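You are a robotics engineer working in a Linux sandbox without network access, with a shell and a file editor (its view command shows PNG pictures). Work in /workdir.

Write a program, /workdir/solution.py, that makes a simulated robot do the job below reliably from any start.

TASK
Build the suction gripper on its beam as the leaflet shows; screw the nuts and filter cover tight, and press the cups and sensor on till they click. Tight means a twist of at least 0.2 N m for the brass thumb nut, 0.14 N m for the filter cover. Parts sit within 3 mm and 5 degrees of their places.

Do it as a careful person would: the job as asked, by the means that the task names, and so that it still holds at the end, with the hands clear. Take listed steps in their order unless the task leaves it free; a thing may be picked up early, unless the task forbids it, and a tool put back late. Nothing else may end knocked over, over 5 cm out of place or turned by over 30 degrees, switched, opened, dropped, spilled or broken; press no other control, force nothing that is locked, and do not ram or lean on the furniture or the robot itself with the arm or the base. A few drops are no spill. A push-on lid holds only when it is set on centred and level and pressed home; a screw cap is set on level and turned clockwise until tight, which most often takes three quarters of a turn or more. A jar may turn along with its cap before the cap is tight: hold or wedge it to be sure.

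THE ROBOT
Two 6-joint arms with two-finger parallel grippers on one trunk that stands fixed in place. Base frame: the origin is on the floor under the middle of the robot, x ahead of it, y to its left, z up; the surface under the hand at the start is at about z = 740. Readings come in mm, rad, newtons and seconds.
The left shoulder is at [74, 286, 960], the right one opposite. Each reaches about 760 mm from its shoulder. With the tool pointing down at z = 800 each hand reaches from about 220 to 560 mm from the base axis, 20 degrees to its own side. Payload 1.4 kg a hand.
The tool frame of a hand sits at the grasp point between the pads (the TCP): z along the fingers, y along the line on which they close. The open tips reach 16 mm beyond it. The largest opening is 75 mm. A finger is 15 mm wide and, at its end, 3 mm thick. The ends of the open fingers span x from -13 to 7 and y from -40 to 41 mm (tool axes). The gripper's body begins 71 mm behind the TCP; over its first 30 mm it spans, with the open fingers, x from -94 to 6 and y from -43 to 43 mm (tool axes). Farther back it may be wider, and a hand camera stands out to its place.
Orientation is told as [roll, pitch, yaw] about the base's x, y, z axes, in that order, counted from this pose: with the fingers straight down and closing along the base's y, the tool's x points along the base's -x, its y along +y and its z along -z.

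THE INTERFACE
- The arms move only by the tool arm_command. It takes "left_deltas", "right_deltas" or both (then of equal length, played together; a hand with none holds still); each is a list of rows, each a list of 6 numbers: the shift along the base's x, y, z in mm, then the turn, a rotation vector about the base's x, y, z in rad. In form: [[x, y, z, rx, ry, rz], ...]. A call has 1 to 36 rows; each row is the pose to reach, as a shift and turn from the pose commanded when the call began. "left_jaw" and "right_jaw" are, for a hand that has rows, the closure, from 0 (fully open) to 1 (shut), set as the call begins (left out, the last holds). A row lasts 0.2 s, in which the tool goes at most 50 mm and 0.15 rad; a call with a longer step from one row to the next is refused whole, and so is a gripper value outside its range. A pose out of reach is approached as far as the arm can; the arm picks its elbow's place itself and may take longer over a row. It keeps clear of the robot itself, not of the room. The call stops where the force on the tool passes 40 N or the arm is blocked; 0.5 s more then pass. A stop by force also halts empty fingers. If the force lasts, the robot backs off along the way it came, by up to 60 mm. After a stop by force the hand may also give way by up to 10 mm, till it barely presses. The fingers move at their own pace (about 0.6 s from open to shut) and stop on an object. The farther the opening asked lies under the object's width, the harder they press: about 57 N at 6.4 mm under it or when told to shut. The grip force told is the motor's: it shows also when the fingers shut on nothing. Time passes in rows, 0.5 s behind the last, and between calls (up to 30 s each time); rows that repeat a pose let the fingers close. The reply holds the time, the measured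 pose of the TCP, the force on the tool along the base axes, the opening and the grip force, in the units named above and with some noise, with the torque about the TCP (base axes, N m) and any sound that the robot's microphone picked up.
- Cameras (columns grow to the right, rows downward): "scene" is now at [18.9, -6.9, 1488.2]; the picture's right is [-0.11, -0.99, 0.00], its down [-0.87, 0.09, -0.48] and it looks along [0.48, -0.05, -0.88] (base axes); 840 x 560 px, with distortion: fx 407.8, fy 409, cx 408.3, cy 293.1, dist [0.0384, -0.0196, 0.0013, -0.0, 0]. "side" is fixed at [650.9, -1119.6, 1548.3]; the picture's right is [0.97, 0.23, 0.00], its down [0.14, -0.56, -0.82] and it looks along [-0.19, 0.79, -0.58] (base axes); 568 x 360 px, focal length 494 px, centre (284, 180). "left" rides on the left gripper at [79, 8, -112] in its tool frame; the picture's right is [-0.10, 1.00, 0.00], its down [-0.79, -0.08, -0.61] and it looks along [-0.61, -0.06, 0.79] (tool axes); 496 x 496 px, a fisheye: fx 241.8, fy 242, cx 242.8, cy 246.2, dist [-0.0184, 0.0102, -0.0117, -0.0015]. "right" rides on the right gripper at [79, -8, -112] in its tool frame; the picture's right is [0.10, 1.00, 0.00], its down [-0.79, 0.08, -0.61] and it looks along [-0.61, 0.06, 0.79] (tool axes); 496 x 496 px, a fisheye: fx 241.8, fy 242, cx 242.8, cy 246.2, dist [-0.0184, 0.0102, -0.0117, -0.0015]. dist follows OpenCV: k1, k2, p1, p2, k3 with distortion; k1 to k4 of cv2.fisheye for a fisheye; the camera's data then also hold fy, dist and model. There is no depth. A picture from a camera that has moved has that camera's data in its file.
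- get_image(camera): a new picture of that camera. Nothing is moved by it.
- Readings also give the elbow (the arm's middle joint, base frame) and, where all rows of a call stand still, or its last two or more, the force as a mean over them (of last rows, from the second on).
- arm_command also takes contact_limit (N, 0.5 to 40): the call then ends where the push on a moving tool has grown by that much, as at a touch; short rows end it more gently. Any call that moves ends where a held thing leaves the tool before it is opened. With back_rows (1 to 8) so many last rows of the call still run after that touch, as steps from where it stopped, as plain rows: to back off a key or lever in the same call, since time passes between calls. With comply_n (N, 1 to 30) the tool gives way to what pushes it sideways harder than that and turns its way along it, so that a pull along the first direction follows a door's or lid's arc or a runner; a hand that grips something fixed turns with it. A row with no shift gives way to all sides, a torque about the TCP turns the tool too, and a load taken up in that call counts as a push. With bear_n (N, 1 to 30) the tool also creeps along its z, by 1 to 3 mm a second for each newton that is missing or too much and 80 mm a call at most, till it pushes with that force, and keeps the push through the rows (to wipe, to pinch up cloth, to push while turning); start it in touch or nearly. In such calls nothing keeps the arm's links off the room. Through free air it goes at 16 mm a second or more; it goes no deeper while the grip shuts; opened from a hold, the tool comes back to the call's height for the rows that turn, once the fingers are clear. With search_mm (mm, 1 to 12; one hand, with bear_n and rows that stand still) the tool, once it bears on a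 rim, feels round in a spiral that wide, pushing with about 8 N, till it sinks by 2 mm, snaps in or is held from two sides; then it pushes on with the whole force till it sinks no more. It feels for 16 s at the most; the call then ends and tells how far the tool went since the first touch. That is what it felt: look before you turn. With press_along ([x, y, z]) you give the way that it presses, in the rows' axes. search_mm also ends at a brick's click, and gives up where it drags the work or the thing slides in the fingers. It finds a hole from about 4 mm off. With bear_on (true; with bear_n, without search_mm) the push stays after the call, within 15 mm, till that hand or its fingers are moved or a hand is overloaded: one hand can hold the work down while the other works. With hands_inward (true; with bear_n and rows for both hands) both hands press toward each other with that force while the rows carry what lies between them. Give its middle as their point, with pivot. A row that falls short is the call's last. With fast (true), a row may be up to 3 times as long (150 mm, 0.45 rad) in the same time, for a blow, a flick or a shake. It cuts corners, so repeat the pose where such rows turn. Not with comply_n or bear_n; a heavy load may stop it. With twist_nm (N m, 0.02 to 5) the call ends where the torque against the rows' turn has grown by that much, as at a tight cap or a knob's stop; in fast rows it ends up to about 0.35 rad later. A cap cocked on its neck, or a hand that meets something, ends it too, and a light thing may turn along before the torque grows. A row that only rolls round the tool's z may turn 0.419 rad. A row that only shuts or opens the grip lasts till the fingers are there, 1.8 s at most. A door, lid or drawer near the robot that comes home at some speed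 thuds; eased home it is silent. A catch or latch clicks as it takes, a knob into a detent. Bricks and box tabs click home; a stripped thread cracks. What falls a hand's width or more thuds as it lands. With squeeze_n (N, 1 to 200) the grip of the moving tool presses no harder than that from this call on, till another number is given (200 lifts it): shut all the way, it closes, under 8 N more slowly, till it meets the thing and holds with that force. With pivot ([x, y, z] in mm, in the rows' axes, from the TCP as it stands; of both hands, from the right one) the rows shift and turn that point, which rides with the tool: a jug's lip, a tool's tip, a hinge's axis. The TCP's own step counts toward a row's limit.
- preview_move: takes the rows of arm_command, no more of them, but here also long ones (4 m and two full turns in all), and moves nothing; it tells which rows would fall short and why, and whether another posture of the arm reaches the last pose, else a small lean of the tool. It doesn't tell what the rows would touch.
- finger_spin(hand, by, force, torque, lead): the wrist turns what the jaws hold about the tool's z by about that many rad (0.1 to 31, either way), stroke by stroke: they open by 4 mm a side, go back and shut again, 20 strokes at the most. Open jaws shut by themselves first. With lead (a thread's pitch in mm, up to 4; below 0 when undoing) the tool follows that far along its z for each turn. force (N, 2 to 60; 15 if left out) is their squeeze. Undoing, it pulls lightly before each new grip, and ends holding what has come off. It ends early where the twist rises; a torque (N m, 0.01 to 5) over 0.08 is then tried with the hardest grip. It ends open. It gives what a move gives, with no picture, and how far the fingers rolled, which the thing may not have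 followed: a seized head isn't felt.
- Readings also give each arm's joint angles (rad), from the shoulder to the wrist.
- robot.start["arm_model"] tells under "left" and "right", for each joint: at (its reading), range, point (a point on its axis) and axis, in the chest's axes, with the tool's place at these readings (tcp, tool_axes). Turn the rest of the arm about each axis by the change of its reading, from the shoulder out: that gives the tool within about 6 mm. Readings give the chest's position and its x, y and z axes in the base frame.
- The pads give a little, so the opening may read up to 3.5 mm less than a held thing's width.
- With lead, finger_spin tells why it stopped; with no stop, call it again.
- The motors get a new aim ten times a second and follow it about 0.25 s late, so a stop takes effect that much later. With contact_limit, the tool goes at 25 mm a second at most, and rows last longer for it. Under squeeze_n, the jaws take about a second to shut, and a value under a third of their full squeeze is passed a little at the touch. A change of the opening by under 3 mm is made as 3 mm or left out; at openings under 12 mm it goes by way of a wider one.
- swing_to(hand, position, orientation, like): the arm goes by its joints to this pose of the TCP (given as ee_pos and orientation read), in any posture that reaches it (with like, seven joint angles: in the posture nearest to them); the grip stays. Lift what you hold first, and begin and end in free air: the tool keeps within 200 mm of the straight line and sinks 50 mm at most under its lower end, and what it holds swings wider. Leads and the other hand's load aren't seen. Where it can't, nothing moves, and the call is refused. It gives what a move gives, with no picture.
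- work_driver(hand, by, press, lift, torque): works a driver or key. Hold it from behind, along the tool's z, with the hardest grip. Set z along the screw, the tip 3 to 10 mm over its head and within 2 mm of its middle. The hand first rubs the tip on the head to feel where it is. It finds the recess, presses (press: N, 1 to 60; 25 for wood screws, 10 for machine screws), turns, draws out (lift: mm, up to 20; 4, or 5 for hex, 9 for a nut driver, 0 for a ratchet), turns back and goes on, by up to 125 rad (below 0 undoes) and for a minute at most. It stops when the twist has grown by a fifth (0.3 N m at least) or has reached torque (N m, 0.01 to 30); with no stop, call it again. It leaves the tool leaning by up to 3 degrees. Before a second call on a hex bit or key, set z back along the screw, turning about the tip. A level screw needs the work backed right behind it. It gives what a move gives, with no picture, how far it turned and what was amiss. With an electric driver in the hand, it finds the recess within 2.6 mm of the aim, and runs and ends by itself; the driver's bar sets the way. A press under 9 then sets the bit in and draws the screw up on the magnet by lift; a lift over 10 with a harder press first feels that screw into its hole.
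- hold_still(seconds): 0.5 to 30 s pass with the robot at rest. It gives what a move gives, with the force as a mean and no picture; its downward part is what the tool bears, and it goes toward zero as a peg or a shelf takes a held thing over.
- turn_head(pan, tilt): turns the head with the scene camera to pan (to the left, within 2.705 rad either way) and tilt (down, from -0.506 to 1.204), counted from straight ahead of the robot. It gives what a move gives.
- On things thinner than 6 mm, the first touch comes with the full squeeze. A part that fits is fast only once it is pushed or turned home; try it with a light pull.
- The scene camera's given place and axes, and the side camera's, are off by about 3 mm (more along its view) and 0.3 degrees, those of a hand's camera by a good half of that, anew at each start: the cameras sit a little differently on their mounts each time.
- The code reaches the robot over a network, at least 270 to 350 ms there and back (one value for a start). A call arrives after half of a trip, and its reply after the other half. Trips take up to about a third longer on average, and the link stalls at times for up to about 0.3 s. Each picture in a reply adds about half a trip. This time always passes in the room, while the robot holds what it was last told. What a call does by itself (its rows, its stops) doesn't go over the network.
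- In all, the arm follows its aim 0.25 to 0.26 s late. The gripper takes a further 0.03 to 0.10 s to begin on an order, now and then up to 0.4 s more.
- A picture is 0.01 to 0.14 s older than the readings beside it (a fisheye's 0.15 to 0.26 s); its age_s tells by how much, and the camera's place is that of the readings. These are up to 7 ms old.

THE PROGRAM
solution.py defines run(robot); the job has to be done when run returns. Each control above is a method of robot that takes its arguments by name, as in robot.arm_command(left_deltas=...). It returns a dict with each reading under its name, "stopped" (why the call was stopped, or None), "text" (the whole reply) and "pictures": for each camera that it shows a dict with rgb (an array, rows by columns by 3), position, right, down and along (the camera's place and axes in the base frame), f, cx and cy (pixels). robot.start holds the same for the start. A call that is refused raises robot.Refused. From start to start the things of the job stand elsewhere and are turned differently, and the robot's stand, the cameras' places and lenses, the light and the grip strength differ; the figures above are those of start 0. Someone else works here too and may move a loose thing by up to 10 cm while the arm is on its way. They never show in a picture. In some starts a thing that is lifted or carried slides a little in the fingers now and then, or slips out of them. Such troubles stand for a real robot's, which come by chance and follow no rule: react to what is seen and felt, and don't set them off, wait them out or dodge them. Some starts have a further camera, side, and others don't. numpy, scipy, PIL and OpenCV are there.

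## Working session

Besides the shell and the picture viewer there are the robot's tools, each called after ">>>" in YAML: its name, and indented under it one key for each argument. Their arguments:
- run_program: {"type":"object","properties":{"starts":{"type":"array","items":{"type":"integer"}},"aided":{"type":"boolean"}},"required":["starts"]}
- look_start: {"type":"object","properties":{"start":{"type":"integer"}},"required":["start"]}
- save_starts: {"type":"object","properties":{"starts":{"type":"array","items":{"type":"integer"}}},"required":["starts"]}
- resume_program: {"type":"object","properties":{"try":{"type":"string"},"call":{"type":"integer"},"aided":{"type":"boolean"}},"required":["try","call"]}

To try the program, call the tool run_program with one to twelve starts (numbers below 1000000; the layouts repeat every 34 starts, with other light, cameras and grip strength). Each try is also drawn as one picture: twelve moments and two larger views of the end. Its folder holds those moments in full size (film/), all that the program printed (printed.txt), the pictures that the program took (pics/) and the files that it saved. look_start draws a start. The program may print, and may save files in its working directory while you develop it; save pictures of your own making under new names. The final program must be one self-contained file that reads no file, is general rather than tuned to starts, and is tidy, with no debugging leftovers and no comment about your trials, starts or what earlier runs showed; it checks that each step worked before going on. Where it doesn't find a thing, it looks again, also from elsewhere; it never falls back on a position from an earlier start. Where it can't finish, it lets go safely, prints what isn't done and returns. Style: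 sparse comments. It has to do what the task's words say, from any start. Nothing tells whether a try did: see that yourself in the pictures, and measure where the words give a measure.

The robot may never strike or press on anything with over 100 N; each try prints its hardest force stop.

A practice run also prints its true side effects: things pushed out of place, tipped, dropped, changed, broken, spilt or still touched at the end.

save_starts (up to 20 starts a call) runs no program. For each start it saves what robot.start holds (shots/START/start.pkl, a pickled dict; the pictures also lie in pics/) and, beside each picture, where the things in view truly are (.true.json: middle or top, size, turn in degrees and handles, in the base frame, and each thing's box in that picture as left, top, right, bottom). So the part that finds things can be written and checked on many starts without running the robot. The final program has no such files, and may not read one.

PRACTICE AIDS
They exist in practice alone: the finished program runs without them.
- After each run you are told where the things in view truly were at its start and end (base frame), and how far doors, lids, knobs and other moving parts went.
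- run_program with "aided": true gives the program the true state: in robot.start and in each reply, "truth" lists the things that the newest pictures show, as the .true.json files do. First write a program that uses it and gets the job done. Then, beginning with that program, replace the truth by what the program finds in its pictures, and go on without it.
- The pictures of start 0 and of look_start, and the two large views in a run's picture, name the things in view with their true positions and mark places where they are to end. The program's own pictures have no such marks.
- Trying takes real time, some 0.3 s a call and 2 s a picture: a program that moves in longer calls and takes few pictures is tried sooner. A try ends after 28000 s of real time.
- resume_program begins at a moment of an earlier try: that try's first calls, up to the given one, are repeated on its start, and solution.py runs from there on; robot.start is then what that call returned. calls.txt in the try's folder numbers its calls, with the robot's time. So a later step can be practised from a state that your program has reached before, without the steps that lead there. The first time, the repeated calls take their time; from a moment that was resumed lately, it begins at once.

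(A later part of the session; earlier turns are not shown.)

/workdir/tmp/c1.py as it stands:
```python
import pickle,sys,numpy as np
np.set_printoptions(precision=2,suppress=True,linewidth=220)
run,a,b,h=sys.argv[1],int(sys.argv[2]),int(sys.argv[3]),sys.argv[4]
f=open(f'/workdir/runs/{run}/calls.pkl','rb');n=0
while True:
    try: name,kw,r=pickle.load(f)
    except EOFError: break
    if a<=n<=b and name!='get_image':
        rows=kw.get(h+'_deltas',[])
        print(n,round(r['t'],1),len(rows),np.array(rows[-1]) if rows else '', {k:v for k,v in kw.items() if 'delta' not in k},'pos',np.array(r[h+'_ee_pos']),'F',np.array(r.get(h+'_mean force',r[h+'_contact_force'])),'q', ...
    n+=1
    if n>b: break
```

>>> run_program:
  starts: [0,3,5,6,11,15,17,19,22,24,27,30]
  aided: true

```text
start 0: the program ran to its end; ended at 666 s after 299 calls; force stops 0; side effects: none; picture: runs/045_start0/film.png
truly, at the start (base frame, mm): blue cross arm middle [405.0, -115.0, 763.0], turned 9.0 degrees; blue cross arm middle [310.0, 76.0, 763.0], turned -177.0 degrees; blue cross arm middle [464.0, 390.0, 763.0], turned -78.0 degrees; blue cross arm middle [340.0, 307.0, 763.0], turned 0.0 degrees; white filter element middle [619.0, -170.0, 751.0], turned -147.0 degrees; brass thumb nut middle [623.0, 378.0, 747.0], turned 13.0 degrees; red suction cup middle [541.0, -432.0, 751.0], turned -36.0 degrees; red suction cup middle [660.0, -262.0, 751.0], turned 101.0 degrees; brass thumb nut middle [556.0, 32.0, 747.0], turned 22.0 degrees; red suction cup middle [293.0, -297.0, 751.0], turned 53.0 degrees; red suction cup middle [359.0, 77.0, 751.0], turned 28.0 degrees; brass thumb nut middle [296.0, 233.0, 747.0], turned 169.0 degrees; red suction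 cup middle [572.0, -247.0, 751.0], turned 80.0 degrees; red suction cup middle [246.0, -141.0, 751.0], turned -121.0 degrees; brass thumb nut middle [644.0, 333.0, 747.0], turned 169.0 degrees; red suction cup middle [402.0, 167.0, 751.0], turned 134.0 degrees
truly, at the end (base frame, mm): blue cross arm middle [405.0, -115.0, 763.0], turned 9.0 degrees; blue cross arm middle [493.0, -69.0, 798.0], turned 90.0 degrees; blue cross arm middle [464.0, 390.0, 763.0], turned -78.0 degrees; blue cross arm middle [340.0, 307.0, 763.0], turned 0.0 degrees; white filter element middle [619.0, -170.0, 751.0], turned -147.0 degrees; brass thumb nut middle [493.0, -69.0, 803.0], turned -77.0 degrees; red suction cup middle [549.0, -69.0, 825.0], turned 5.0 degrees; red suction cup middle [660.0, -262.0, 751.0], turned 101.0 degrees; brass thumb nut middle [556.0, 32.0, 747.0], turned 22.0 degrees; red suction cup middle [293.0, -297.0, 751.0], turned 53.0 degrees; red suction cup middle [437.0, -69.0, 825.0], turned 6.0 degrees; brass thumb nut middle [296.0, 233.0, 747.0], turned 169.0 degrees; red suction cup middle [572.0, -247.0, 751.0], turned 80.0 degrees; red suction cup middle [246.0, -141.0, 751.0], turned -121.0 degrees; brass thumb nut middle [644.0, 333.0, 747.0], turned 169.0 degrees; red suction cup middle [402.0, 167.0, 751.0], turned 134.0 degrees
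The suction gripper is built.

start 3: the program ran to its end; ended at 790 s after 342 calls; force stops 0; side effects: none; picture: runs/045_start3/film.png
truly, at the start (base frame, mm): blue cross arm middle [319.0, 26.0, 763.0], turned -93.0 degrees; blue cross arm middle [246.0, 227.0, 763.0], turned 0.0 degrees; blue cross arm middle [341.0, 411.0, 763.0], turned 54.0 degrees; blue cross arm middle [372.0, 165.0, 763.0], turned 173.0 degrees; white filter element middle [628.0, -279.0, 751.0], turned 45.0 degrees; brass thumb nut middle [595.0, 183.0, 747.0], turned -11.0 degrees; red suction cup middle [276.0, 110.0, 751.0], turned -133.0 degrees; red suction cup middle [403.0, -259.0, 751.0], turned 106.0 degrees; brass thumb nut middle [608.0, 278.0, 747.0], turned -85.0 degrees; red suction cup middle [302.0, -285.0, 751.0], turned -91.0 degrees; red suction cup middle [431.0, 21.0, 751.0], turned 18.0 degrees; brass thumb nut middle [296.0, 236.0, 747.0], turned 52.0 degrees; red suction cup middle [323.0, 89.0, 751.0], turned -110.0 degrees; red suction cup middle [259.0, -236.0, 751.0], turned 86.0 degrees; brass thumb nut middle [389.0, 321.0, 747.0], turned 94.0 degrees; red suction cup middle [419.0, -143.0, 751.0], turned -137.0 degrees
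truly, at the end (base frame, mm): blue cross arm middle [493.0, -20.0, 798.0], turned -90.0 degrees; blue cross arm middle [246.0, 227.0, 763.0], turned 0.0 degrees; blue cross arm middle [341.0, 411.0, 763.0], turned 54.0 degrees; blue cross arm middle [372.0, 165.0, 763.0], turned 173.0 degrees; white filter element middle [628.0, -279.0, 751.0], turned 45.0 degrees; brass thumb nut middle [595.0, 183.0, 747.0], turned -11.0 degrees; red suction cup middle [276.0, 110.0, 751.0], turned -133.0 degrees; red suction cup middle [549.0, -20.0, 825.0], turned 128.0 degrees; brass thumb nut middle [493.0, -19.0, 803.0], turned -158.0 degrees; red suction cup middle [302.0, -285.0, 751.0], turned -91.0 degrees; red suction cup middle [431.0, 21.0, 751.0], turned 18.0 degrees; brass thumb nut middle [296.0, 236.0, 747.0], turned 52.0 degrees; red suction cup middle [323.0, 89.0, 751.0], turned -110.0 degrees; red suction cup middle [259.0, -236.0, 751.0], turned 86.0 degrees; brass thumb nut middle [389.0, 321.0, 747.0], turned 94.0 degrees; red suction cup middle [419.0, -143.0, 751.0], turned -137.0 degrees
The suction gripper is built.

start 5: the program ran to its end; ended at 779 s after 373 calls; force stops 0; side effects: none; picture: runs/045_start5/film.png
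truly, at the start (base frame, mm): blue cross arm middle [414.0, 165.0, 763.0], turned 175.0 degrees; blue cross arm middle [315.0, 80.0, 763.0], turned 171.0 degrees; blue cross arm middle [272.0, 241.0, 763.0], turned -25.0 degrees; blue cross arm middle [331.0, 411.0, 763.0], turned 127.0 degrees; white filter element middle [574.0, -32.0, 751.0], turned 8.0 degrees; brass thumb nut middle [582.0, 92.0, 747.0], turned 153.0 degrees; red suction cup middle [340.0, 253.0, 751.0], turned 54.0 degrees; red suction cup middle [344.0, 185.0, 751.0], turned 167.0 degrees; brass thumb nut middle [369.0, 322.0, 747.0], turned -162.0 degrees; red suction cup middle [403.0, -150.0, 751.0], turned 152.0 degrees; red suction cup middle [529.0, -364.0, 751.0], turned 101.0 degrees; brass thumb nut middle [619.0, 263.0, 747.0], turned 99.0 degrees; red suction cup middle [333.0, -341.0, 751.0], turned 122.0 degrees; red suction cup middle [591.0, 12.0, 751.0], turned -13.0 degrees; brass thumb nut middle [616.0, 352.0, 747.0], turned -140.0 degrees; red suction cup middle [417.0, 30.0, 751.0], turned 50.0 degrees
truly, at the end (base frame, mm): blue cross arm middle [414.0, 165.0, 763.0], turned 175.0 degrees; blue cross arm middle [315.0, 80.0, 763.0], turned 171.0 degrees; blue cross arm middle [272.0, 241.0, 763.0], turned -25.0 degrees; blue cross arm middle [493.0, 74.0, 798.0], turned 92.0 degrees; white filter element middle [574.0, -32.0, 751.0], turned 8.0 degrees; brass thumb nut middle [582.0, 92.0, 747.0], turned 153.0 degrees; red suction cup middle [437.0, 72.0, 825.0], turned 34.0 degrees; red suction cup middle [379.0, 233.0, 751.0], turned 158.0 degrees; brass thumb nut middle [493.0, 73.0, 803.0], turned 126.0 degrees; red suction cup middle [403.0, -150.0,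 751.0], turned 152.0 degrees; red suction cup middle [529.0, -364.0, 751.0], turned 101.0 degrees; brass thumb nut middle [619.0, 263.0, 747.0], turned 99.0 degrees; red suction cup middle [333.0, -341.0, 751.0], turned 122.0 degrees; red suction cup middle [591.0, 12.0, 751.0], turned -13.0 degrees; brass thumb nut middle [616.0, 352.0, 747.0], turned -140.0 degrees; red suction cup middle [549.0, 75.0, 825.0], turned 58.0 degrees
The suction gripper is built.

start 6: the program ran to its end; ended at 759 s after 364 calls; force stops 0; side effects: none; picture: runs/045_start6/film.png
truly, at the start (base frame, mm): blue cross arm middle [299.0, 110.0, 763.0], turned -7.0 degrees; blue cross arm middle [347.0, 86.0, 763.0], turned 1.0 degrees; blue cross arm middle [309.0, 385.0, 763.0], turned -40.0 degrees; blue cross arm middle [421.0, 213.0, 763.0], turned -19.0 degrees; white filter element middle [564.0, -25.0, 751.0], turned 146.0 degrees; brass thumb nut middle [448.0, 362.0, 755.0], turned 7.0 degrees; red suction cup middle [408.0, -290.0, 751.0], turned 42.0 degrees; red suction cup middle [571.0, 59.0, 751.0], turned -101.0 degrees; red suction cup middle [358.0, -141.0, 759.0], turned -147.0 degrees; red suction cup middle [549.0, -380.0, 751.0], turned -105.0 degrees; brass thumb nut middle [562.0, 152.0, 747.0], turned 161.0 degrees; red suction cup middle [350.0, -265.0, 751.0], turned 171.0 degrees; red suction cup middle [460.0, -353.0, 751.0], turned -61.0 degrees; brass thumb nut middle [414.0, 92.0, 747.0], turned 44.0 degrees; red suction cup middle [448.0, 14.0, 751.0], turned -16.0 degrees; red suction cup middle [583.0, -67.0, 751.0], turned 28.0 degrees
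truly, at the end (base frame, mm): blue cross arm middle [299.0, 110.0, 763.0], turned -7.0 degrees; blue cross arm middle [347.0, 86.0, 763.0], turned 1.0 degrees; blue cross arm middle [493.0, 73.0, 798.0], turned -89.0 degrees; blue cross arm middle [421.0, 213.0, 763.0], turned -19.0 degrees; white filter element middle [564.0, -25.0, 751.0], turned 146.0 degrees; brass thumb nut middle [448.0, 362.0, 755.0], turned 7.0 degrees; red suction cup middle [408.0, -290.0, 751.0], turned 42.0 degrees; red suction cup middle [571.0, 59.0, 751.0], turned -101.0 degrees; brass thumb nut middle [708.0, 279.0, 747.0], turned -25.0 degrees; red suction cup middle [358.0, -141.0, 759.0], turned -147.0 degrees; red suction cup middle [549.0, -380.0, 751.0], turned -105.0 degrees; brass thumb nut middle [493.0, 73.0, 803.0], turned 116.0 degrees; red suction cup middle [437.0, 72.0, 825.0], turned -154.0 degrees; red suction cup middle [437.0, -33.0, 750.0], turned -38.0 degrees; brass thumb nut middle [414.0, 92.0, 747.0], turned 44.0 degrees; red suction cup middle [549.0, 74.0, 825.0], turned -29.0 degrees
The suction gripper is built.

start 11: the program ran to its end; ended at 626 s after 276 calls; force stops 0; side effects: none; picture: runs/045_start11/film.png
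truly, at the start (base frame, mm): blue cross arm middle [355.0, 116.0, 763.0], turned 157.0 degrees; blue cross arm middle [429.0, 187.0, 763.0], turned -6.0 degrees; blue cross arm middle [308.0, 317.0, 763.0], turned -3.0 degrees; blue cross arm middle [361.0, 331.0, 763.0], turned 0.0 degrees; white filter element middle [581.0, -114.0, 751.0], turned 130.0 degrees; brass thumb nut middle [560.0, 364.0, 755.0], turned -153.0 degrees; red suction cup middle [559.0, 22.0, 751.0], turned -104.0 degrees; red suction cup middle [270.0, -228.0, 751.0], turned 77.0 degrees; brass thumb nut middle [438.0, 59.0, 747.0], turned -160.0 degrees; red suction cup middle [406.0, -161.0, 751.0], turned -171.0 degrees; red suction cup middle [390.0, -363.0, 751.0], turned 22.0 degrees; brass thumb nut middle [254.0, 354.0, 747.0], turned -137.0 degrees; red suction cup middle [419.0, -90.0, 751.0], turned 71.0 degrees; red suction cup middle [398.0, -216.0, 751.0], turned 41.0 degrees; brass thumb nut middle [292.0, 427.0, 747.0], turned -108.0 degrees; red suction cup middle [575.0, 127.0, 751.0], turned 173.0 degrees
truly, at the end (base frame, mm): blue cross arm middle [493.0, -19.0, 798.0], turned 90.0 degrees; blue cross arm middle [429.0, 187.0, 763.0], turned -6.0 degrees; blue cross arm middle [308.0, 317.0, 763.0], turned -3.0 degrees; blue cross arm middle [361.0, 331.0, 763.0], turned 0.0 degrees; white filter element middle [581.0, -114.0, 751.0], turned 130.0 degrees; brass thumb nut middle [560.0, 364.0, 755.0], turned -153.0 degrees; red suction cup middle [559.0, 22.0, 751.0], turned -104.0 degrees; red suction cup middle [270.0, -228.0, 751.0], turned 77.0 degrees; brass thumb nut middle [493.0, -19.0, 803.0], turned 154.0 degrees; red suction cup middle [437.0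, -19.0, 825.0], turned -155.0 degrees; red suction cup middle [390.0, -363.0, 751.0], turned 22.0 degrees; brass thumb nut middle [254.0, 354.0, 747.0], turned -137.0 degrees; red suction cup middle [549.0, -19.0, 825.0], turned 66.0 degrees; red suction cup middle [398.0, -216.0, 751.0], turned 41.0 degrees; brass thumb nut middle [292.0, 427.0, 747.0], turned -108.0 degrees; red suction cup middle [575.0, 127.0, 751.0], turned 173.0 degrees
The suction gripper is built.

start 15: the program ran to its end; ended at 708 s after 316 calls; force stops 0; side effects: none; picture: runs/045_start15/film.png
truly, at the start (base frame, mm): blue cross arm middle [331.0, 82.0, 763.0], turned 7.0 degrees; blue cross arm middle [280.0, 32.0, 763.0], turned -4.0 degrees; blue cross arm middle [293.0, 245.0, 763.0], turned 177.0 degrees; blue cross arm middle [385.0, 353.0, 763.0], turned -176.0 degrees; white filter element middle [545.0, -454.0, 751.0], turned -9.0 degrees; brass thumb nut middle [586.0, 366.0, 747.0], turned -88.0 degrees; red suction cup middle [248.0, -249.0, 751.0], turned -124.0 degrees; red suction cup middle [438.0, 97.0, 751.0], turned -60.0 degrees; brass thumb nut middle [391.0, 97.0, 747.0], turned -158.0 degrees; red suction cup middle [418.0, -79.0, 751.0], turned 113.0 degrees; red suction cup middle [411.0, -161.0, 751.0], turned -55.0 degrees; brass thumb nut middle [393.0, 20.0, 747.0], turned 49.0 degrees; red suction cup middle [587.0, -126.0, 751.0], turned 110.0 degrees; red suction cup middle [439.0, -11.0, 751.0], turned 95.0 degrees; brass thumb nut middle [274.0, 373.0, 747.0], turned 78.0 degrees; red suction cup middle [332.0, -384.0, 751.0], turned 92.0 degrees
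truly, at the end (base frame, mm): blue cross arm middle [331.0, 82.0, 763.0], turned 7.0 degrees; blue cross arm middle [493.0, -70.0, 798.0], turned -90.0 degrees; blue cross arm middle [293.0, 245.0, 763.0], turned 177.0 degrees; blue cross arm middle [385.0, 353.0, 763.0], turned -176.0 degrees; white filter element middle [545.0, -454.0, 751.0], turned -9.0 degrees; brass thumb nut middle [586.0, 366.0, 747.0], turned -88.0 degrees; red suction cup middle [248.0, -249.0, 751.0], turned -124.0 degrees; red suction cup middle [438.0, 97.0, 751.0], turned -60.0 degrees; brass thumb nut middle [391.0, 97.0, 747.0], turned -158.0 degrees; red suction cup middle [418.0, -79.0, 751.0], turned 113.0 degrees; red suction cup middle [437.0, -69.0, 825.0], turned -45.0 degrees; brass thumb nut middle [493.0, -69.0, 803.0], turned 1.0 degrees; red suction cup middle [587.0, -126.0, 751.0], turned 110.0 degrees; red suction cup middle [549.0, -70.0, 825.0], turned 91.0 degrees; brass thumb nut middle [274.0, 373.0, 747.0], turned 78.0 degrees; red suction cup middle [332.0, -384.0, 751.0], turned 92.0 degrees
The suction gripper is built.

start 17: the program ran to its end; ended at 997 s after 485 calls; force stops 0; side effects: none; picture: runs/045_start17/film.png
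truly, at the start (base frame, mm): blue cross arm middle [284.0, 91.0, 763.0], turned -21.0 degrees; blue cross arm middle [355.0, 51.0, 763.0], turned -6.0 degrees; blue cross arm middle [287.0, 257.0, 763.0], turned 18.0 degrees; blue cross arm middle [419.0, 53.0, 763.0], turned -177.0 degrees; white filter element middle [562.0, -172.0, 751.0], turned 108.0 degrees; brass thumb nut middle [680.0, 224.0, 747.0], turned -46.0 degrees; red suction cup middle [256.0, -276.0, 751.0], turned -49.0 degrees; red suction cup middle [346.0, -268.0, 751.0], turned -118.0 degrees; brass thumb nut middle [503.0, 366.0, 747.0], turned 22.0 degrees; red suction cup middle [402.0, -209.0, 751.0], turned -164.0 degrees; red suction cup middle [380.0, -336.0, 751.0], turned 147.0 degrees; brass thumb nut middle [445.0, 374.0, 747.0], turned 32.0 degrees; red suction cup middle [554.0, -55.0, 751.0], turned -20.0 degrees; red suction cup middle [453.0, -408.0, 751.0], turned -17.0 degrees; brass thumb nut middle [611.0, 230.0, 747.0], turned 68.0 degrees; red suction cup middle [340.0, -98.0, 759.0], turned -17.0 degrees
truly, at the end (base frame, mm): blue cross arm middle [493.0, 23.0, 798.0], turned -90.0 degrees; blue cross arm middle [355.0, 51.0, 763.0], turned -6.0 degrees; blue cross arm middle [287.0, 257.0, 763.0], turned 18.0 degrees; blue cross arm middle [335.0, 372.0, 763.0], turned -90.0 degrees; white filter element middle [562.0, -172.0, 751.0], turned 108.0 degrees; brass thumb nut middle [680.0, 224.0, 747.0], turned -46.0 degrees; red suction cup middle [256.0, -276.0, 751.0], turned -49.0 degrees; red suction cup middle [437.0, 23.0, 825.0], turned -85.0 degrees; brass thumb nut middle [493.0, 23.0, 803.0], turned -95.0 degrees; red suction cup middle [402.0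, -209.0, 751.0], turned -164.0 degrees; red suction cup middle [380.0, -336.0, 751.0], turned 147.0 degrees; brass thumb nut middle [445.0, 374.0, 747.0], turned 32.0 degrees; red suction cup middle [554.0, -55.0, 751.0], turned -20.0 degrees; red suction cup middle [453.0, -408.0, 751.0], turned -17.0 degrees; brass thumb nut middle [611.0, 230.0, 747.0], turned 68.0 degrees; red suction cup middle [549.0, 23.0, 825.0], turned 8.0 degrees
The suction gripper is built.

start 19: the program ran to its end; ended at 702 s after 323 calls; force stops 0; side effects: none; picture: runs/045_start19/film.png
truly, at the start (base frame, mm): blue cross arm middle [372.0, 95.0, 763.0], turned -11.0 degrees; blue cross arm middle [428.0, -24.0, 763.0], turned 177.0 degrees; blue cross arm middle [285.0, 197.0, 763.0], turned -16.0 degrees; blue cross arm middle [365.0, 298.0, 763.0], turned 4.0 degrees; white filter element middle [686.0, -230.0, 751.0], turned -62.0 degrees; brass thumb nut middle [615.0, 275.0, 747.0], turned 93.0 degrees; red suction cup middle [288.0, -283.0, 751.0], turned 14.0 degrees; red suction cup middle [551.0, -65.0, 751.0], turned 75.0 degrees; brass thumb nut middle [430.0, 82.0, 747.0], turned 55.0 degrees; red suction cup middle [425.0, -379.0, 751.0], turned -74.0 degrees; red suction cup middle [392.0, -226.0, 751.0], turned 180.0 degrees; brass thumb nut middle [552.0, 153.0, 747.0], turned -115.0 degrees; red suction cup middle [252.0, 18.0, 751.0], turned 60.0 degrees; red suction cup middle [570.0, 101.0, 751.0], turned -13.0 degrees; brass thumb nut middle [585.0, 329.0, 747.0], turned 140.0 degrees; red suction cup middle [330.0, -303.0, 751.0], turned -14.0 degrees
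truly, at the end (base frame, mm): blue cross arm middle [372.0, 95.0, 763.0], turned -11.0 degrees; blue cross arm middle [493.0, 73.0, 798.0], turned -90.0 degrees; blue cross arm middle [285.0, 197.0, 763.0], turned -16.0 degrees; blue cross arm middle [365.0, 298.0, 763.0], turned 4.0 degrees; white filter element middle [686.0, -230.0, 751.0], turned -62.0 degrees; brass thumb nut middle [615.0, 275.0, 747.0], turned 93.0 degrees; red suction cup middle [288.0, -283.0, 751.0], turned 14.0 degrees; red suction cup middle [551.0, -65.0, 751.0], turned 75.0 degrees; brass thumb nut middle [430.0, 82.0, 747.0], turned 55.0 degrees; red suction cup middle [425.0, -379.0, 751.0], turned -74.0 degrees; red suction cup middle [392.0, -226.0, 751.0], turned 180.0 degrees; brass thumb nut middle [493.0, 73.0, 803.0], turned -172.0 degrees; red suction cup middle [549.0, 73.0, 825.0], turned 97.0 degrees; red suction cup middle [570.0, 101.0, 751.0], turned -13.0 degrees; brass thumb nut middle [585.0, 329.0, 747.0], turned 140.0 degrees; red suction cup middle [437.0, 73.0, 825.0], turned 34.0 degrees
The suction gripper is built.

start 22: the program ran to its end; ended at 643 s after 282 calls; force stops 0; side effects: none; picture: runs/045_start22/film.png
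truly, at the start (base frame, mm): blue cross arm middle [353.0, 104.0, 763.0], turned -1.0 degrees; blue cross arm middle [403.0, 21.0, 763.0], turned 176.0 degrees; blue cross arm middle [269.0, 243.0, 763.0], turned -8.0 degrees; blue cross arm middle [340.0, 388.0, 763.0], turned 162.0 degrees; white filter element middle [372.0, -228.0, 751.0], turned -13.0 degrees; brass thumb nut middle [643.0, 255.0, 747.0], turned 9.0 degrees; red suction cup middle [288.0, 58.0, 751.0], turned 73.0 degrees; red suction cup middle [287.0, -34.0, 759.0], turned -104.0 degrees; brass thumb nut middle [646.0, 428.0, 747.0], turned 15.0 degrees; red suction cup middle [266.0, -274.0, 751.0], turned -145.0 degrees; red suction cup middle [403.0, -132.0, 751.0], turned 116.0 degrees; brass thumb nut middle [416.0, 129.0, 747.0], turned -121.0 degrees; red suction cup middle [431.0, 197.0, 751.0], turned -167.0 degrees; red suction cup middle [335.0, -386.0, 751.0], turned -38.0 degrees; brass thumb nut middle [564.0, -88.0, 747.0], turned -121.0 degrees; red suction cup middle [346.0, -34.0, 759.0], turned -143.0 degrees
truly, at the end (base frame, mm): blue cross arm middle [353.0, 104.0, 763.0], turned -1.0 degrees; blue cross arm middle [493.0, -19.0, 798.0], turned 90.0 degrees; blue cross arm middle [269.0, 243.0, 763.0], turned -8.0 degrees; blue cross arm middle [340.0, 388.0, 763.0], turned 162.0 degrees; white filter element middle [372.0, -228.0, 751.0], turned -13.0 degrees; brass thumb nut middle [643.0, 255.0, 747.0], turned 9.0 degrees; red suction cup middle [549.0, -19.0, 825.0], turned 42.0 degrees; red suction cup middle [287.0, -34.0, 759.0], turned -104.0 degrees; brass thumb nut middle [646.0, 428.0, 747.0], turned 15.0 degrees; red suction cup middle [266.0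, -274.0, 751.0], turned -145.0 degrees; red suction cup middle [403.0, -132.0, 751.0], turned 116.0 degrees; brass thumb nut middle [416.0, 129.0, 747.0], turned -121.0 degrees; red suction cup middle [431.0, 197.0, 751.0], turned -167.0 degrees; red suction cup middle [437.0, -20.0, 825.0], turned 14.0 degrees; brass thumb nut middle [493.0, -19.0, 803.0], turned -154.0 degrees; red suction cup middle [346.0, -34.0, 759.0], turned -143.0 degrees
The suction gripper is built.

start 24: the program ran to its end; ended at 795 s after 382 calls; force stops 1, the hardest at 40 N; side effects: none; picture: runs/045_start24/film.png
truly, at the start (base frame, mm): blue cross arm middle [430.0, -80.0, 763.0], turned 15.0 degrees; blue cross arm middle [288.0, 170.0, 763.0], turned -156.0 degrees; blue cross arm middle [317.0, 349.0, 763.0], turned -38.0 degrees; blue cross arm middle [576.0, 5.0, 763.0], turned 170.0 degrees; white filter element middle [577.0, -109.0, 751.0], turned 109.0 degrees; brass thumb nut middle [577.0, 295.0, 747.0], turned -107.0 degrees; red suction cup middle [409.0, 171.0, 751.0], turned 118.0 degrees; red suction cup middle [379.0, 106.0, 751.0], turned -46.0 degrees; brass thumb nut middle [432.0, 234.0, 747.0], turned 14.0 degrees; red suction cup middle [285.0, -280.0, 751.0], turned 178.0 degrees; red suction cup middle [391.0, 38.0, 751.0], turned 52.0 degrees; brass thumb nut middle [579.0, 142.0, 747.0], turned -93.0 degrees; red suction cup middle [347.0, -266.0, 751.0], turned -169.0 degrees; red suction cup middle [419.0, -209.0, 751.0], turned -47.0 degrees; brass thumb nut middle [340.0, 445.0, 747.0], turned 6.0 degrees; red suction cup middle [266.0, -227.0, 751.0], turned -61.0 degrees
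truly, at the end (base frame, mm): blue cross arm middle [493.0, 74.0, 798.0], turned 90.0 degrees; blue cross arm middle [288.0, 170.0, 763.0], turned -156.0 degrees; blue cross arm middle [317.0, 349.0, 763.0], turned -38.0 degrees; blue cross arm middle [576.0, 5.0, 763.0], turned 170.0 degrees; white filter element middle [577.0, -109.0, 751.0], turned 109.0 degrees; brass thumb nut middle [493.0, 74.0, 803.0], turned -176.0 degrees; red suction cup middle [409.0, 171.0, 751.0], turned 118.0 degrees; red suction cup middle [437.0, 74.0, 825.0], turned -42.0 degrees; brass thumb nut middle [389.0, 283.0, 747.0], turned 14.0 degrees; red suction cup middle [285.0, -280.0, 751.0], turned 178.0 degrees; red suction cup middle [549.0, 74.0, 825.0], turned 67.0 degrees; brass thumb nut middle [579.0, 142.0, 747.0], turned -93.0 degrees; red suction cup middle [347.0, -266.0, 751.0], turned -169.0 degrees; red suction cup middle [419.0, -209.0, 751.0], turned -47.0 degrees; brass thumb nut middle [340.0, 445.0, 747.0], turned 6.0 degrees; red suction cup middle [266.0, -227.0, 751.0], turned -61.0 degrees
The suction gripper is built.

start 27: the program ran to its end; ended at 850 s after 416 calls; force stops 0; side effects: none; picture: runs/045_start27/film.png
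truly, at the start (base frame, mm): blue cross arm middle [289.0, 39.0, 763.0], turned 13.0 degrees; blue cross arm middle [405.0, 35.0, 763.0], turned 13.0 degrees; blue cross arm middle [309.0, 328.0, 763.0], turned 147.0 degrees; blue cross arm middle [372.0, 153.0, 763.0], turned -90.0 degrees; white filter element middle [439.0, -299.0, 751.0], turned -15.0 degrees; brass thumb nut middle [611.0, 321.0, 747.0], turned 92.0 degrees; red suction cup middle [359.0, -341.0, 751.0], turned -179.0 degrees; red suction cup middle [400.0, -208.0, 751.0], turned -104.0 degrees; brass thumb nut middle [569.0, 321.0, 747.0], turned 175.0 degrees; red suction cup middle [296.0, -271.0, 750.0], turned 7.0 degrees; red suction cup middle [429.0, -101.0, 751.0], turned -20.0 degrees; brass thumb nut middle [390.0, 339.0, 747.0], turned 119.0 degrees; red suction cup middle [453.0, -350.0, 751.0], turned 50.0 degrees; red suction cup middle [383.0, -144.0, 751.0], turned -21.0 degrees; brass thumb nut middle [515.0, 382.0, 747.0], turned 101.0 degrees; red suction cup middle [573.0, 93.0, 751.0], turned -48.0 degrees
truly, at the end (base frame, mm): blue cross arm middle [493.0, -161.0, 798.0], turned -90.0 degrees; blue cross arm middle [405.0, 35.0, 763.0], turned 13.0 degrees; blue cross arm middle [309.0, 328.0, 763.0], turned 147.0 degrees; blue cross arm middle [372.0, 153.0, 763.0], turned -90.0 degrees; white filter element middle [439.0, -299.0, 751.0], turned -15.0 degrees; brass thumb nut middle [493.0, -161.0, 803.0], turned 9.0 degrees; red suction cup middle [359.0, -341.0, 751.0], turned -179.0 degrees; red suction cup middle [437.0, -161.0, 825.0], turned -96.0 degrees; brass thumb nut middle [569.0, 321.0, 747.0], turned 175.0 degrees; red suction cup middle [296.0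, -271.0, 750.0], turned 7.0 degrees; red suction cup middle [429.0, -101.0, 751.0], turned -20.0 degrees; brass thumb nut middle [390.0, 339.0, 747.0], turned 119.0 degrees; red suction cup middle [453.0, -350.0, 751.0], turned 50.0 degrees; red suction cup middle [549.0, -161.0, 825.0], turned -31.0 degrees; brass thumb nut middle [515.0, 382.0, 747.0], turned 101.0 degrees; red suction cup middle [573.0, 93.0, 751.0], turned -48.0 degrees
The suction gripper is built.

start 30: the program ran to its end; ended at 720 s after 328 calls; force stops 1, the hardest at 40 N; side effects: none; picture: runs/045_start30/film.png
truly, at the start (base frame, mm): blue cross arm middle [282.0, 62.0, 763.0], turned -173.0 degrees; blue cross arm middle [402.0, -131.0, 763.0], turned -7.0 degrees; blue cross arm middle [294.0, 243.0, 763.0], turned 9.0 degrees; blue cross arm middle [395.0, 129.0, 763.0], turned -174.0 degrees; white filter element middle [568.0, -206.0, 751.0], turned -81.0 degrees; brass thumb nut middle [596.0, 137.0, 747.0], turned 158.0 degrees; red suction cup middle [299.0, -366.0, 751.0], turned 148.0 degrees; red suction cup middle [561.0, -42.0, 751.0], turned 41.0 degrees; brass thumb nut middle [347.0, 286.0, 747.0], turned -103.0 degrees; red suction cup middle [401.0, -22.0, 751.0], turned -124.0 degrees; red suction cup middle [412.0, -337.0, 751.0], turned -173.0 degrees; brass thumb nut middle [348.0, -16.0, 747.0], turned 20.0 degrees; red suction cup middle [474.0, -393.0, 751.0], turned -75.0 degrees; red suction cup middle [560.0, 23.0, 751.0], turned 89.0 degrees; brass thumb nut middle [378.0, 397.0, 747.0], turned -95.0 degrees; red suction cup middle [267.0, -268.0, 751.0], turned 54.0 degrees
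truly, at the end (base frame, mm): blue cross arm middle [282.0, 62.0, 763.0], turned -173.0 degrees; blue cross arm middle [402.0, -131.0, 763.0], turned -7.0 degrees; blue cross arm middle [294.0, 243.0, 763.0], turned 9.0 degrees; blue cross arm middle [493.0, 116.0, 798.0], turned -89.0 degrees; white filter element middle [568.0, -206.0, 751.0], turned -81.0 degrees; brass thumb nut middle [596.0, 137.0, 747.0], turned 158.0 degrees; red suction cup middle [299.0, -366.0, 751.0], turned 148.0 degrees; red suction cup middle [561.0, -42.0, 751.0], turned 41.0 degrees; brass thumb nut middle [493.0, 116.0, 803.0], turned -167.0 degrees; red suction cup middle [437.0, 115.0, 825.0], turned -94.0 degrees; red suction cup middle [412.0, -337.0, 751.0], turned -173.0 degrees; brass thumb nut middle [348.0, -16.0, 747.0], turned 20.0 degrees; red suction cup middle [474.0, -393.0, 751.0], turned -75.0 degrees; red suction cup middle [549.0, 117.0, 825.0], turned 68.0 degrees; brass thumb nut middle [378.0, 397.0, 747.0], turned -95.0 degrees; red suction cup middle [267.0, -268.0, 751.0], turned 54.0 degrees
The suction gripper is built.
```

```bash
cd /workdir; for s in 0 3 5 6 11 15 17 19 22 24 27 30; do echo "== $s"; grep -E "press cup|pulse|touch \[|pressed" runs/045_start$s/log.txt | sed -E "s/ +/ /g; s/\('blue'[^)]*\)//; s/\('bras'[^)]*\)//; s/\.0\b//g" | cut -d' ' -f4- | awk '/^pulse/{n++; last=$0; if (/SNAP/) print "   n=" n, $0; next} /^press cup/{n=0; print; next} /^touch/{print "   " substr($0,1,30); next} /pressed False/{print "   FAIL", n, last}' | cut -c1-150; done
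```

```text
== 0
press cup right [22.5 30. ] FAR ahead -1
   touch [-3.7 -0.16 20.47] [, , 
   n=2 pulse 21 0 0 [-4.39 -0.1 11.56] [ 1.45 -0.33 15.68] SNAP [, , ('red ', [552, -69, 823], 1, [811, 834])]
press cup left [-45. 30.] NEAR ahead -1
   touch [-2.09 0.2 21.91] [, , (
   n=2 pulse 21 0 0 [-9.74 -0.7 12.95] [-0.11 -0.57 17.51] SNAP [, , ('red ', [433, -69, 823], 2, [811, 834])]
== 3
press cup right [30. 30.] FAR ahead -1
   touch [-3.95 -0.07 19.27] [, (
   n=2 pulse 21 0 0 [-5.43 1.03 8.36] [ 3.13 -0.54 16.65] SNAP [, ('red ', [552, -19, 823], 2, [811, 834]), ]
press cup right [37.5 15. ] NEAR ahead -1
   touch [-0.89 0.1 24.27] [, ]
   n=6 pulse 25 -0.3 0 [-9.89 1.04 15.09] [ 5.7 1.05 21.25] SNAP [, ]
== 5
press cup left [-22.5 30. ] FAR ahead -3
   touch [-3.08 0.34 22. ] [, , (
   FAIL 2 pulse 21 0 0 [-2.3 0.47 16.51] [ 1.98 -0.51 15.51] [, , ('red ', [552, 74, 824], 6, [811, 837])]
press cup left [-22.5 30. ] FAR ahead 0.5
   touch [-3.21 0.44 20.96] [, , 
   FAIL 3 pulse 25 0 0 [-0.09 1.45 15.8 ] [-0.52 0. 21.76] [, , ('red ', [553, 74, 823], 7, [810, 836])]
press cup left [-22.5 30. ] FAR ahead -1
   touch [-2.51 0.22 22.13] [, , 
   n=3 pulse 25 0 0 [-0.81 0.4 16.48] [ 1.13 0.53 19.7 ] SNAP [, , ('red ', [553, 75, 823], 4, [810, 835])]
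press cup right [45. 30.] NEAR ahead -3
   touch [-4.68 -0.4 21.87] [, ('
   n=2 pulse 21 0 0 [-11.21 2.06 11.27] [ 1.51 0.88 16.38] SNAP [, ('red ', [433, 72, 823], 2, [811, 834]), ]
== 6
press cup left [-22.5 25. ] FAR ahead -3
   touch [-3.73 -0.27 25.86] [, ,
   n=3 pulse 25 0 0 [-6.51 -0.68 9.87] [ 2.12 0.86 17.47] SNAP [, , ('red ', [553, 74, 823], 2, [811, 834])]
press cup left [-30. 15.] NEAR ahead -3
   touch [-4.91 0.46 24.15] [, , 
   n=6 pulse 25 -0.3 0 [-15.64 -2.56 13.59] [ 6.2 -0.81 19.97] SNAP [, , ('red ', [433, 72, 822], 4, [810, 835])]
== 11
press cup right [30. 30.] FAR ahead 0.5
   touch [-0.73 -0.75 21.7 ] [, ,
   n=2 pulse 21 0 0 [-5.45 -1.07 8.61] [ 2.9 -0.04 17.17] SNAP [, , ('red ', [552, -19, 823], 3, [811, 834])]
press cup right [37.5 30. ] NEAR ahead 0.5
   touch [-0.35 0.17 22.15] [, , 
   n=2 pulse 21 0 0 [-10.47 2. 13.1 ] [-0.96 0.69 16.03] SNAP [, , ('red ', [433, -19, 823], 2, [811, 834])]
== 15
press cup right [22.5 25. ] FAR ahead 0.5
   touch [-0.72 -0.28 22.71] [, ,
press cup right [30. 15.] NEAR ahead 0.5
   touch [ 0.32 -0.18 24.95] [, (
   n=6 pulse 25 -0.3 0 [-9.15 2.81 15.16] [ 6.02 0.98 20.9 ] SNAP [, ('red ', [433, -69, 822], 4, [810, 835]), ]
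== 17
press cup left [-30. 30.] FAR ahead -1
   touch [-1.3 0.21 22.01] [, , (
   n=1 pulse 17 0 0 [-4.22 0.25 11.42] [ 2.37 0.11 12.65] SNAP [, , ('red ', [552, 23, 823], 2, [811, 834])]
press cup left [-37.5 30. ] NEAR ahead -1
   touch [-2.02 0.23 23.39] [, ('
   FAIL 3 pulse 25 0 0 [-12.82 -1.13 10.49] [ 1.37 -0.16 18.29] [, ('red ', [434, 24, 823], 5, [810, 836]), ]
press cup left [-37.5 30. ] NEAR ahead -3
   touch [-4.46 -0.13 21.51] [, (
   n=3 pulse 25 0 0 [-14.35 -3.48 9.35] [ 1.34 -1.53 17.9 ] SNAP [, ('red ', [433, 23, 823], 4, [811, 835]), ]
== 19
press cup left [-22.5 25. ] FAR ahead -1
   touch [-0.93 -0.07 23.39] [, ,
   n=2 pulse 21 0 0 [-4.04 0.9 13.88] [ 1.79 0.39 17.02] SNAP [, , ('red ', [553, 73, 823], 3, [811, 835])]
press cup left [-30. 15.] NEAR ahead -1
   touch [-1.52 0.59 24.83] [, , 
   FAIL 6 pulse 25 -0.3 0 [-13.37 2.2 17.54] [ 4.86 -0.4 20.38] 
press cup left [-30. 15.] NEAR ahead -3
   touch [-2.57 -0.09 21.89] [, ,
   n=6 pulse 25 -0.3 0 [-16.18 0.18 15.14] [ 4.82 -0.41 21.56] SNAP [, , ('red ', [433, 73, 823], 1, [811, 834])]
== 22
press cup right [30. 30.] FAR ahead -3
   touch [-4.3 -0.09 21.03] [, ('
   n=2 pulse 21 0 0 [-1.44 -0.98 15.87] [ 1.34 -0.56 15.12] SNAP [, ('red ', [552, -19, 823], 3, [811, 835]), ]
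press cup right [37.5 30. ] NEAR ahead -3
   touch [-5.11 0. 21.33] [, ('re
   n=2 pulse 21 0 0 [-11.22 1.31 12.6 ] [ 1.08 1.05 15.67] SNAP [, ('red ', [433, -20, 823], 2, [811, 834]), ]
== 24
press cup left [-22.5 25. ] FAR ahead -3
   touch [-3.75 0.29 23.64] [, , 
press cup left [-30. 15.] NEAR ahead -3
   touch [-4.34 0.8 23.36] [, , (
   n=4 pulse 25 -0.15 0 [-13.91 0.55 14.26] [ 2.93 -0.91 19.77] SNAP [, , ('red ', [433, 74, 823], 1, [811, 834])]
== 27
press cup right [15. 30.] FAR ahead 0.5
   touch [-1.02 1.11 22.62] [, , 
   FAIL 3 pulse 25 0 0 [-1.7 1.25 16.54] [ 1.32 0.04 17.95] [, , ('red ', [552, -160, 823], 6, [811, 836])]
press cup right [15. 30.] FAR ahead -1
   touch [-1.25 0.29 17.03] [, , 
   n=1 pulse 17 0 0 [-3.05 0.27 11.75] [ 0.62 -0.38 16.4 ] SNAP [, , ('red ', [552, -161, 823], 3, [811, 835])]
press cup right [22.5 30. ] NEAR ahead 0.5
   touch [-1.9 -0.38 22.82] [, , 
   n=2 pulse 21 0 0 [-11.62 1.03 14.28] [ 0.73 0.26 17.17] SNAP [, , ('red ', [433, -161, 823], 2, [811, 834])]
== 30
press cup left [-22.5 20. ] FAR ahead 0.5
   touch [ 0.28 -0.12 23.15] [, ,
   FAIL 6 pulse 25 -0.3 0 [-1.06 -1.14 15.01] [ 3.12 -0.18 21.99] 
press cup left [-22.5 20. ] FAR ahead -1
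   touch [ 0.09 0.2 23.68] [, , (
   n=2 pulse 21 0 0 [-4.75 1.24 14.33] [ 1.18 0.45 17.34] SNAP [, , ('red ', [553, 116, 823], 5, [810, 835])]
press cup left [-22.5 15. ] NEAR ahead 0.5
   touch [ 0.62 -0.24 24.98] [, ,
   n=6 pulse 25 -0.3 0 [-10.35 0.16 17.79] [ 5.3 -0.48 22.85] SNAP [, , ('red ', [433, 115, 822], 4, [810, 834])]
```

```bash
cd /workdir; for s in 5 15 24 27 30; do echo "== $s"; awk '/press cup/{p=1} p{print} /pressed/{p=0}' runs/045_start$s/log.txt | grep -vE " look |measure" | sed -E "s/ +/ /g; s/\('bras'[^)]*\)//; s/\.0\b//g" | cut -c1-230 | head -14; done
```

```text
== 5
 254 575.1 press cup left [-22.5 30. ] FAR ahead -3
 260 585.3 above [-2.3 0.05 27.19] 1.66
 262 587 touch [-3.08 0.34 22. ] [('blue', [493, 74, 798], 0, [775, 822]), , ('red ', [549, 75, 827], 0, [815, 838])]
 263 590 pulse 17 0 0 [-6. 0.57 14.31] [ 2.33 -0.15 12.95] 
 266 594.6 pulse 21 0 0 [-2.3 0.47 16.51] [ 1.98 -0.51 15.51] [('blue', [495, 74, 799], 4, [771, 827]), , ('red ', [552, 74, 824], 6, [811, 837])]
 269 598.9 pressed False 1.73 [([549, 75, 827], 0, 57, [815, 838])]
 269 598.9 press cup left [-22.5 30. ] FAR ahead 0.5
 280 616.4 above [-2.13 0.39 25.56] 1.73
 282 618 touch [-3.21 0.44 20.96] [('blue', [493, 74, 799], 0, [775, 822]), , ('red ', [549, 75, 827], 5, [814, 839])]
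 283 621 pulse 17 0 0 [-5.33 0.49 13.73] [ 1.07 -0.41 13.19] 
 286 625.1 pulse 21 0 0 [-6.96 1.61 9.76] [ 2.33 -0.28 19.54] [('blue', [495, 74, 799], 4, [771, 827]), , ('red ', [553, 74, 823], 6, [810, 835])]
 289 630.2 pulse 25 0 0 [-0.09 1.45 15.8 ] [-0.52 0. 21.76] [('blue', [495, 74, 799], 4, [771, 827]), , ('red ', [553, 74, 823], 7, [810, 836])]
 292 634.5 pressed False 1.81 [([549, 75, 827], 0, 57, [815, 838])]
 292 634.5 press cup left [-22.5 30. ] FAR ahead -1
== 15
 223 540.2 press cup right [22.5 25. ] FAR ahead 0.5
 229 550.3 above [ 0.15 -0.33 26.78] 1.46
 231 551.9 touch [-0.72 -0.28 22.71] [('blue', [492, -69, 798], 0, [775, 822]), , ('red ', [548, -70, 827], 0, [815, 838])]
 232 554.9 pulse 17 0 0 [-4.46 -0.54 13.69] [ 2.14 -0.5 11.06] 
 235 559 pulse 21 0 0 [-3.55 -0.47 12.93] [ 2.08 -0.52 15.25] [('blue', [495, -69, 799], 4, [771, 827]), , ('red ', [552, -70, 823], 3, [811, 835])]
 236 561.1 ! heard=snap
 239 564.8 pressed True 0.71 [([548, -69, 825], 0, 91, [814, 837])]
 290 662.2 press cup right [30. 15.] NEAR ahead 0.5
 295 670.6 above [ 0.83 -0.38 26.84] 2.68
 297 672.2 touch [ 0.32 -0.18 24.95] [('blue', [492, -69, 798], 0, [775, 822]), ('red ', [436, -70, 827], 0, [815, 838]), ]
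 298 675.2 pulse 17 0 0 [-1.33 1.75 19.2 ] [ 1.23 1.19 11.1 ] 
 301 679.3 pulse 21 0 0 [-0.8 2.42 17.79] [ 1.23 1.3 14.47] [('blue', [490, -69, 799], 4, [771, 827]), ('red ', [434, -68, 823], 9, [810, 836]), ]
 304 683.9 pulse 25 0 0 [-1.46 2.41 16.08] [ 0.05 1.27 18.57] [('blue', [490, -69, 799], 4, [771, 827]), ('red ', [434, -68, 823], 10, [810, 837]), ]
 306 688.5 pulse 25 -0.15 0 [-5.46 2.97 14.8 ] [ 3.14 1.03 18.53] 
== 24
 234 569 press cup left [-22.5 25. ] FAR ahead -3
 240 579.6 above [-2.8 -0.14 27.38] 1.68
 242 581.3 touch [-3.75 0.29 23.64] [('blue', [493, 74, 798], 0, [775, 822]), , ('red ', [549, 74, 827], 0, [815, 838])]
 243 584.3 pulse 17 0 0 [-6.48 1.05 15.04] [ 2.12 0.69 10.03] 
 246 588.5 pulse 21 0 0 [-5.49 1.74 12.36] [ 1.62 -0.28 14.28] [('blue', [495, 74, 799], 4, [771, 827]), , ('red ', [552, 74, 823], 1, [812, 835])]
 247 590.8 ! heard=snap
 250 594.5 pressed True 0.23 [([548, 74, 825], 0, 67, [814, 837])]
 359 755.5 press cup left [-30. 15.] NEAR ahead -3
 365 765.7 above [-3. 0.5 28.24] 2.54
 367 767.4 touch [-4.34 0.8 23.36] [('blue', [492, 74, 798], 0, [775, 822]), , ('red ', [436, 74, 827], 1, [815, 838])]
 368 770.5 pulse 17 0 0 [-6.84 0.84 17.23] [ 1.03 -0.39 11.24] 
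 371 774.6 pulse 21 0 0 [-7.1 0.94 16.41] [-0.36 -0.16 14.5 ] [('blue', [490, 74, 799], 4, [771, 827]), , ('red ', [434, 74, 823], 7, [811, 836])]
 374 779.4 pulse 25 0 0 [-6.95 0.47 15.57] [-0.77 0.04 19.21] [('blue', [490, 74, 799], 4, [771, 827]), , ('red ', [434, 74, 823], 7, [810, 836])]
 376 784.1 ! heard=snap
== 27
 322 711.1 press cup right [15. 30.] FAR ahead 0.5
 331 725.2 above [ 0.17 -0.04 25.26] 1.03
 333 726.9 touch [-1.02 1.11 22.62] [('blue', [493, -161, 798], 0, [775, 822]), , ('red ', [549, -161, 827], 1, [815, 838])]
 334 729.7 pulse 17 0 0 [-4.64 1.04 15.59] [ 2.85 -0.8 10.07] 
 337 733.7 pulse 21 0 0 [-4.69 1.04 12.32] [ 1.85 0.32 15.39] [('blue', [495, -161, 799], 4, [771, 827]), , ('red ', [552, -161, 823], 6, [810, 836])]
 340 738.6 pulse 25 0 0 [-1.7 1.25 16.54] [ 1.32 0.04 17.95] [('blue', [495, -161, 799], 4, [771, 827]), , ('red ', [552, -160, 823], 6, [811, 836])]
 343 742.8 pressed False 1.31 [([548, -161, 827], 0, -26, [815, 838])]
 343 742.8 press cup right [15. 30.] FAR ahead -1
 354 759.6 above [-2.34 -0.03 23.65] 1.31
 356 761.1 touch [-1.25 0.29 17.03] [('blue', [495, -161, 799], 3, [772, 826]), , ('red ', [552, -161, 825], 2, [813, 836])]
 357 764 ! heard=snap
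 358 764 pulse 17 0 0 [-3.05 0.27 11.75] [ 0.62 -0.38 16.4 ] SNAP [('blue', [495, -161, 799], 4, [771, 827]), , ('red ', [552, -161, 823], 3, [811, 835])]
 362 769.6 pressed True 0.54 [([548, -161, 825], 0, -31, [814, 837])]
 399 821.5 press cup right [22.5 30. ] NEAR ahead 0.5
== 30
 233 560.3 press cup left [-22.5 20. ] FAR ahead 0.5
 240 572.3 above [ 0.79 -0.22 25.17] 1.35
 242 573.9 touch [ 0.28 -0.12 23.15] [('blue', [494, 116, 798], 0, [775, 822]), , ('red ', [550, 116, 827], 7, [814, 840])]
 243 576.8 pulse 17 0 0 [-2.99 -0.26 15.79] [ 0.05 -0.41 12.73] 
 246 580.9 pulse 21 0 0 [-2.87 -1.33 14.05] [-1.62 0.01 17.33] [('blue', [495, 116, 799], 4, [771, 827]), , ('red ', [553, 115, 823], 12, [809, 837])]
 249 585.6 pulse 25 0 0 [-4.71 -1.33 11.6 ] [-0.81 -0.18 21.21] [('blue', [495, 116, 799], 4, [771, 827]), , ('red ', [553, 115, 823], 13, [809, 838])]
 251 590.3 pulse 25 -0.15 0 [-6.23 -1.35 11.72] [-0.13 0.05 21.11] 
 253 594.8 pulse 25 0.15 0 [-2.06 -1.18 12.27] [-1.59 0.01 21.06] 
 255 599.4 pulse 25 -0.3 0 [-1.06 -1.14 15.01] [ 3.12 -0.18 21.99] 
 258 603.2 pressed False 1.56 [([549, 116, 827], 0, 69, [815, 838])]
 258 603.2 press cup left [-22.5 20. ] FAR ahead -1
 269 622.8 above [-1.02 -0.04 24.17] 1.56
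 271 624.5 touch [ 0.09 0.2 23.68] [('blue', [493, 116, 799], 0, [775, 823]), , ('red ', [549, 116, 826], 3, [814, 838])]
 272 627.5 pulse 17 0 0 [-3.87 0.74 16.7 ] [-0.45 -0.08 12.31] 
```

```bash
cd /workdir; grep -h "stopped" runs/045_start*/log.txt | cut -c1-200 | sed -E 's/ +/ /g' | grep -v "torque\|twist" | head -30; python3 tmp/c1.py 045_start5 262 267 left | cut -c1-250
```

```text
 191 496.5 ! stopped=stopped in row 4 (right hand): the held thing left the tool; the commanded pose is now the measured one stopped in row 4 (right hand)=the held thing left the tool; the command
 234 563.4 ! stopped=stopped in row 5 (right hand): the held thing left the tool; the commanded pose is now the measured one stopped in row 5 (right hand)=the held thing left the tool; the command
 73 165.6 ! stopped=stopped in row 6 (right hand): the held thing left the tool; the commanded pose is now the measured one stopped in row 6 (right hand)=the held thing left the tool; the command
 414 882.3 ! stopped=stopped in row 3 (right hand): the held thing left the tool; the commanded pose is now the measured one stopped in row 3 (right hand)=the held thing left the tool; the command
 417 886.8 ! stopped=stopped in row 4 (right hand): the held thing left the tool; the commanded pose is now the measured one stopped in row 4 (right hand)=the held thing left the tool; the command
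 241 563.0 ! stopped=stopped in row 4 (right hand): the held thing left the tool; the commanded pose is now the measured one stopped in row 4 (right hand)=the held thing left the tool; the command
 237 568.4 ! stopped=stopped in row 8 (right hand): the arm was blocked (hand on something outside); the commanded pose is now the measured one heard=snap stopped in row 8 (right hand)=the arm was
 60 151.5 ! stopped=stopped in row 6 (left hand): the force on the tool passed its limit at 40 N (the readings are from after the stop); the commanded pose is now the measured one stopped in row 
 259 611.8 ! stopped=stopped in row 4 (left hand): the held thing left the tool; the commanded pose is now the measured one stopped in row 4 (left hand)=the held thing left the tool; the commanded
 53 133.9 ! stopped=stopped in row 6 (right hand): the held thing left the tool; the commanded pose is now the measured one stopped in row 6 (right hand)=the held thing left the tool; the command
 291 667.7 ! stopped=stopped in row 4 (right hand): the held thing left the tool; the commanded pose is now the measured one stopped in row 4 (right hand)=the held thing left the tool; the command
 339 738.6 ! stopped=stopped in row 8 (right hand): the arm was blocked (hand on something outside); the commanded pose is now the measured one stopped in row 8 (right hand)=the arm was blocked (h
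 372 786.6 ! stopped=stopped in row 4 (right hand): the held thing left the tool; the commanded pose is now the measured one stopped in row 4 (right hand)=the held thing left the tool; the command
 80 181.2 ! stopped=stopped in row 6 (left hand): the force on the tool passed its limit at 40 N (the readings are from after the stop); the commanded pose is now the measured one stopped in row 
 219 539.9 ! stopped=stopped in row 5 (left hand): the held thing left the tool; the commanded pose is now the measured one stopped in row 5 (left hand)=the held thing left the tool; the commanded
 255 599.4 ! stopped=stopped in row 8 (left hand): the arm was blocked (hand on something outside); the commanded pose is now the measured one stopped in row 8 (left hand)=the arm was blocked (han
 265 594.6 ! stopped=stopped in row 8 (left hand): the arm was blocked (hand on something outside); the commanded pose is now the measured one stopped in row 8 (left hand)=the arm was blocked (han
 288 630.2 ! stopped=stopped in row 8 (left hand): the arm was blocked (hand on something outside); the commanded pose is now the measured one stopped in row 8 (left hand)=the arm was blocked (han
 306 658.4 ! stopped=stopped in row 8 (left hand): the arm was blocked (hand on something outside); the commanded pose is now the measured one heard=snap stopped in row 8 (left hand)=the arm was b
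 331 708.4 ! stopped=stopped in row 4 (left hand): the held thing left the tool; the commanded pose is now the measured one stopped in row 4 (left hand)=the held thing left the tool; the commanded
 254 576.7 ! stopped=stopped in row 4 (right hand): the held thing left the tool; the commanded pose is now the measured one stopped in row 4 (right hand)=the held thing left the tool; the command
 309 669.4 ! stopped=stopped in row 4 (right hand): the held thing left the tool; the commanded pose is now the measured one stopped in row 4 (right hand)=the held thing left the tool; the command
263 590.0 8 [-63.13  27.99 -60.55   0.12   0.26   0.  ] {} pos [542.   77.8 840.9] F [ 2.09 -1.03 12.95] q [0.412, 0.817, 1.265, 0.565, 1.529, 0.084] None
264 591.7 4 [ 61.07 -26.51  69.39  -0.12  -0.27   0.  ] {} pos [545.7  75.1 845.8] F [-0.7  1.2  2.2] q [0.414, 0.812, 1.262, 0.553, 1.527, 0.087] None
265 594.6 8 [-78.53  34.08 -84.02   0.15   0.34  -0.  ] {} pos [545.6  75.  844.5] F [ 1.63 -1.23 15.51] q [0.414, 0.813, 1.264, 0.552, 1.527, 0.087] stopped in row 8 (left hand): the arm was blocked (hand on something outside); the commanded pose is
267 597.4 7 [ 2.69  4.54 21.9   0.   -0.01  0.  ] {} pos [540.1  80.4 855.8] F [ 1.4 -0.4  0.3] q [0.408, 0.799, 1.23, 0.63, 1.529, 0.086] None
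```

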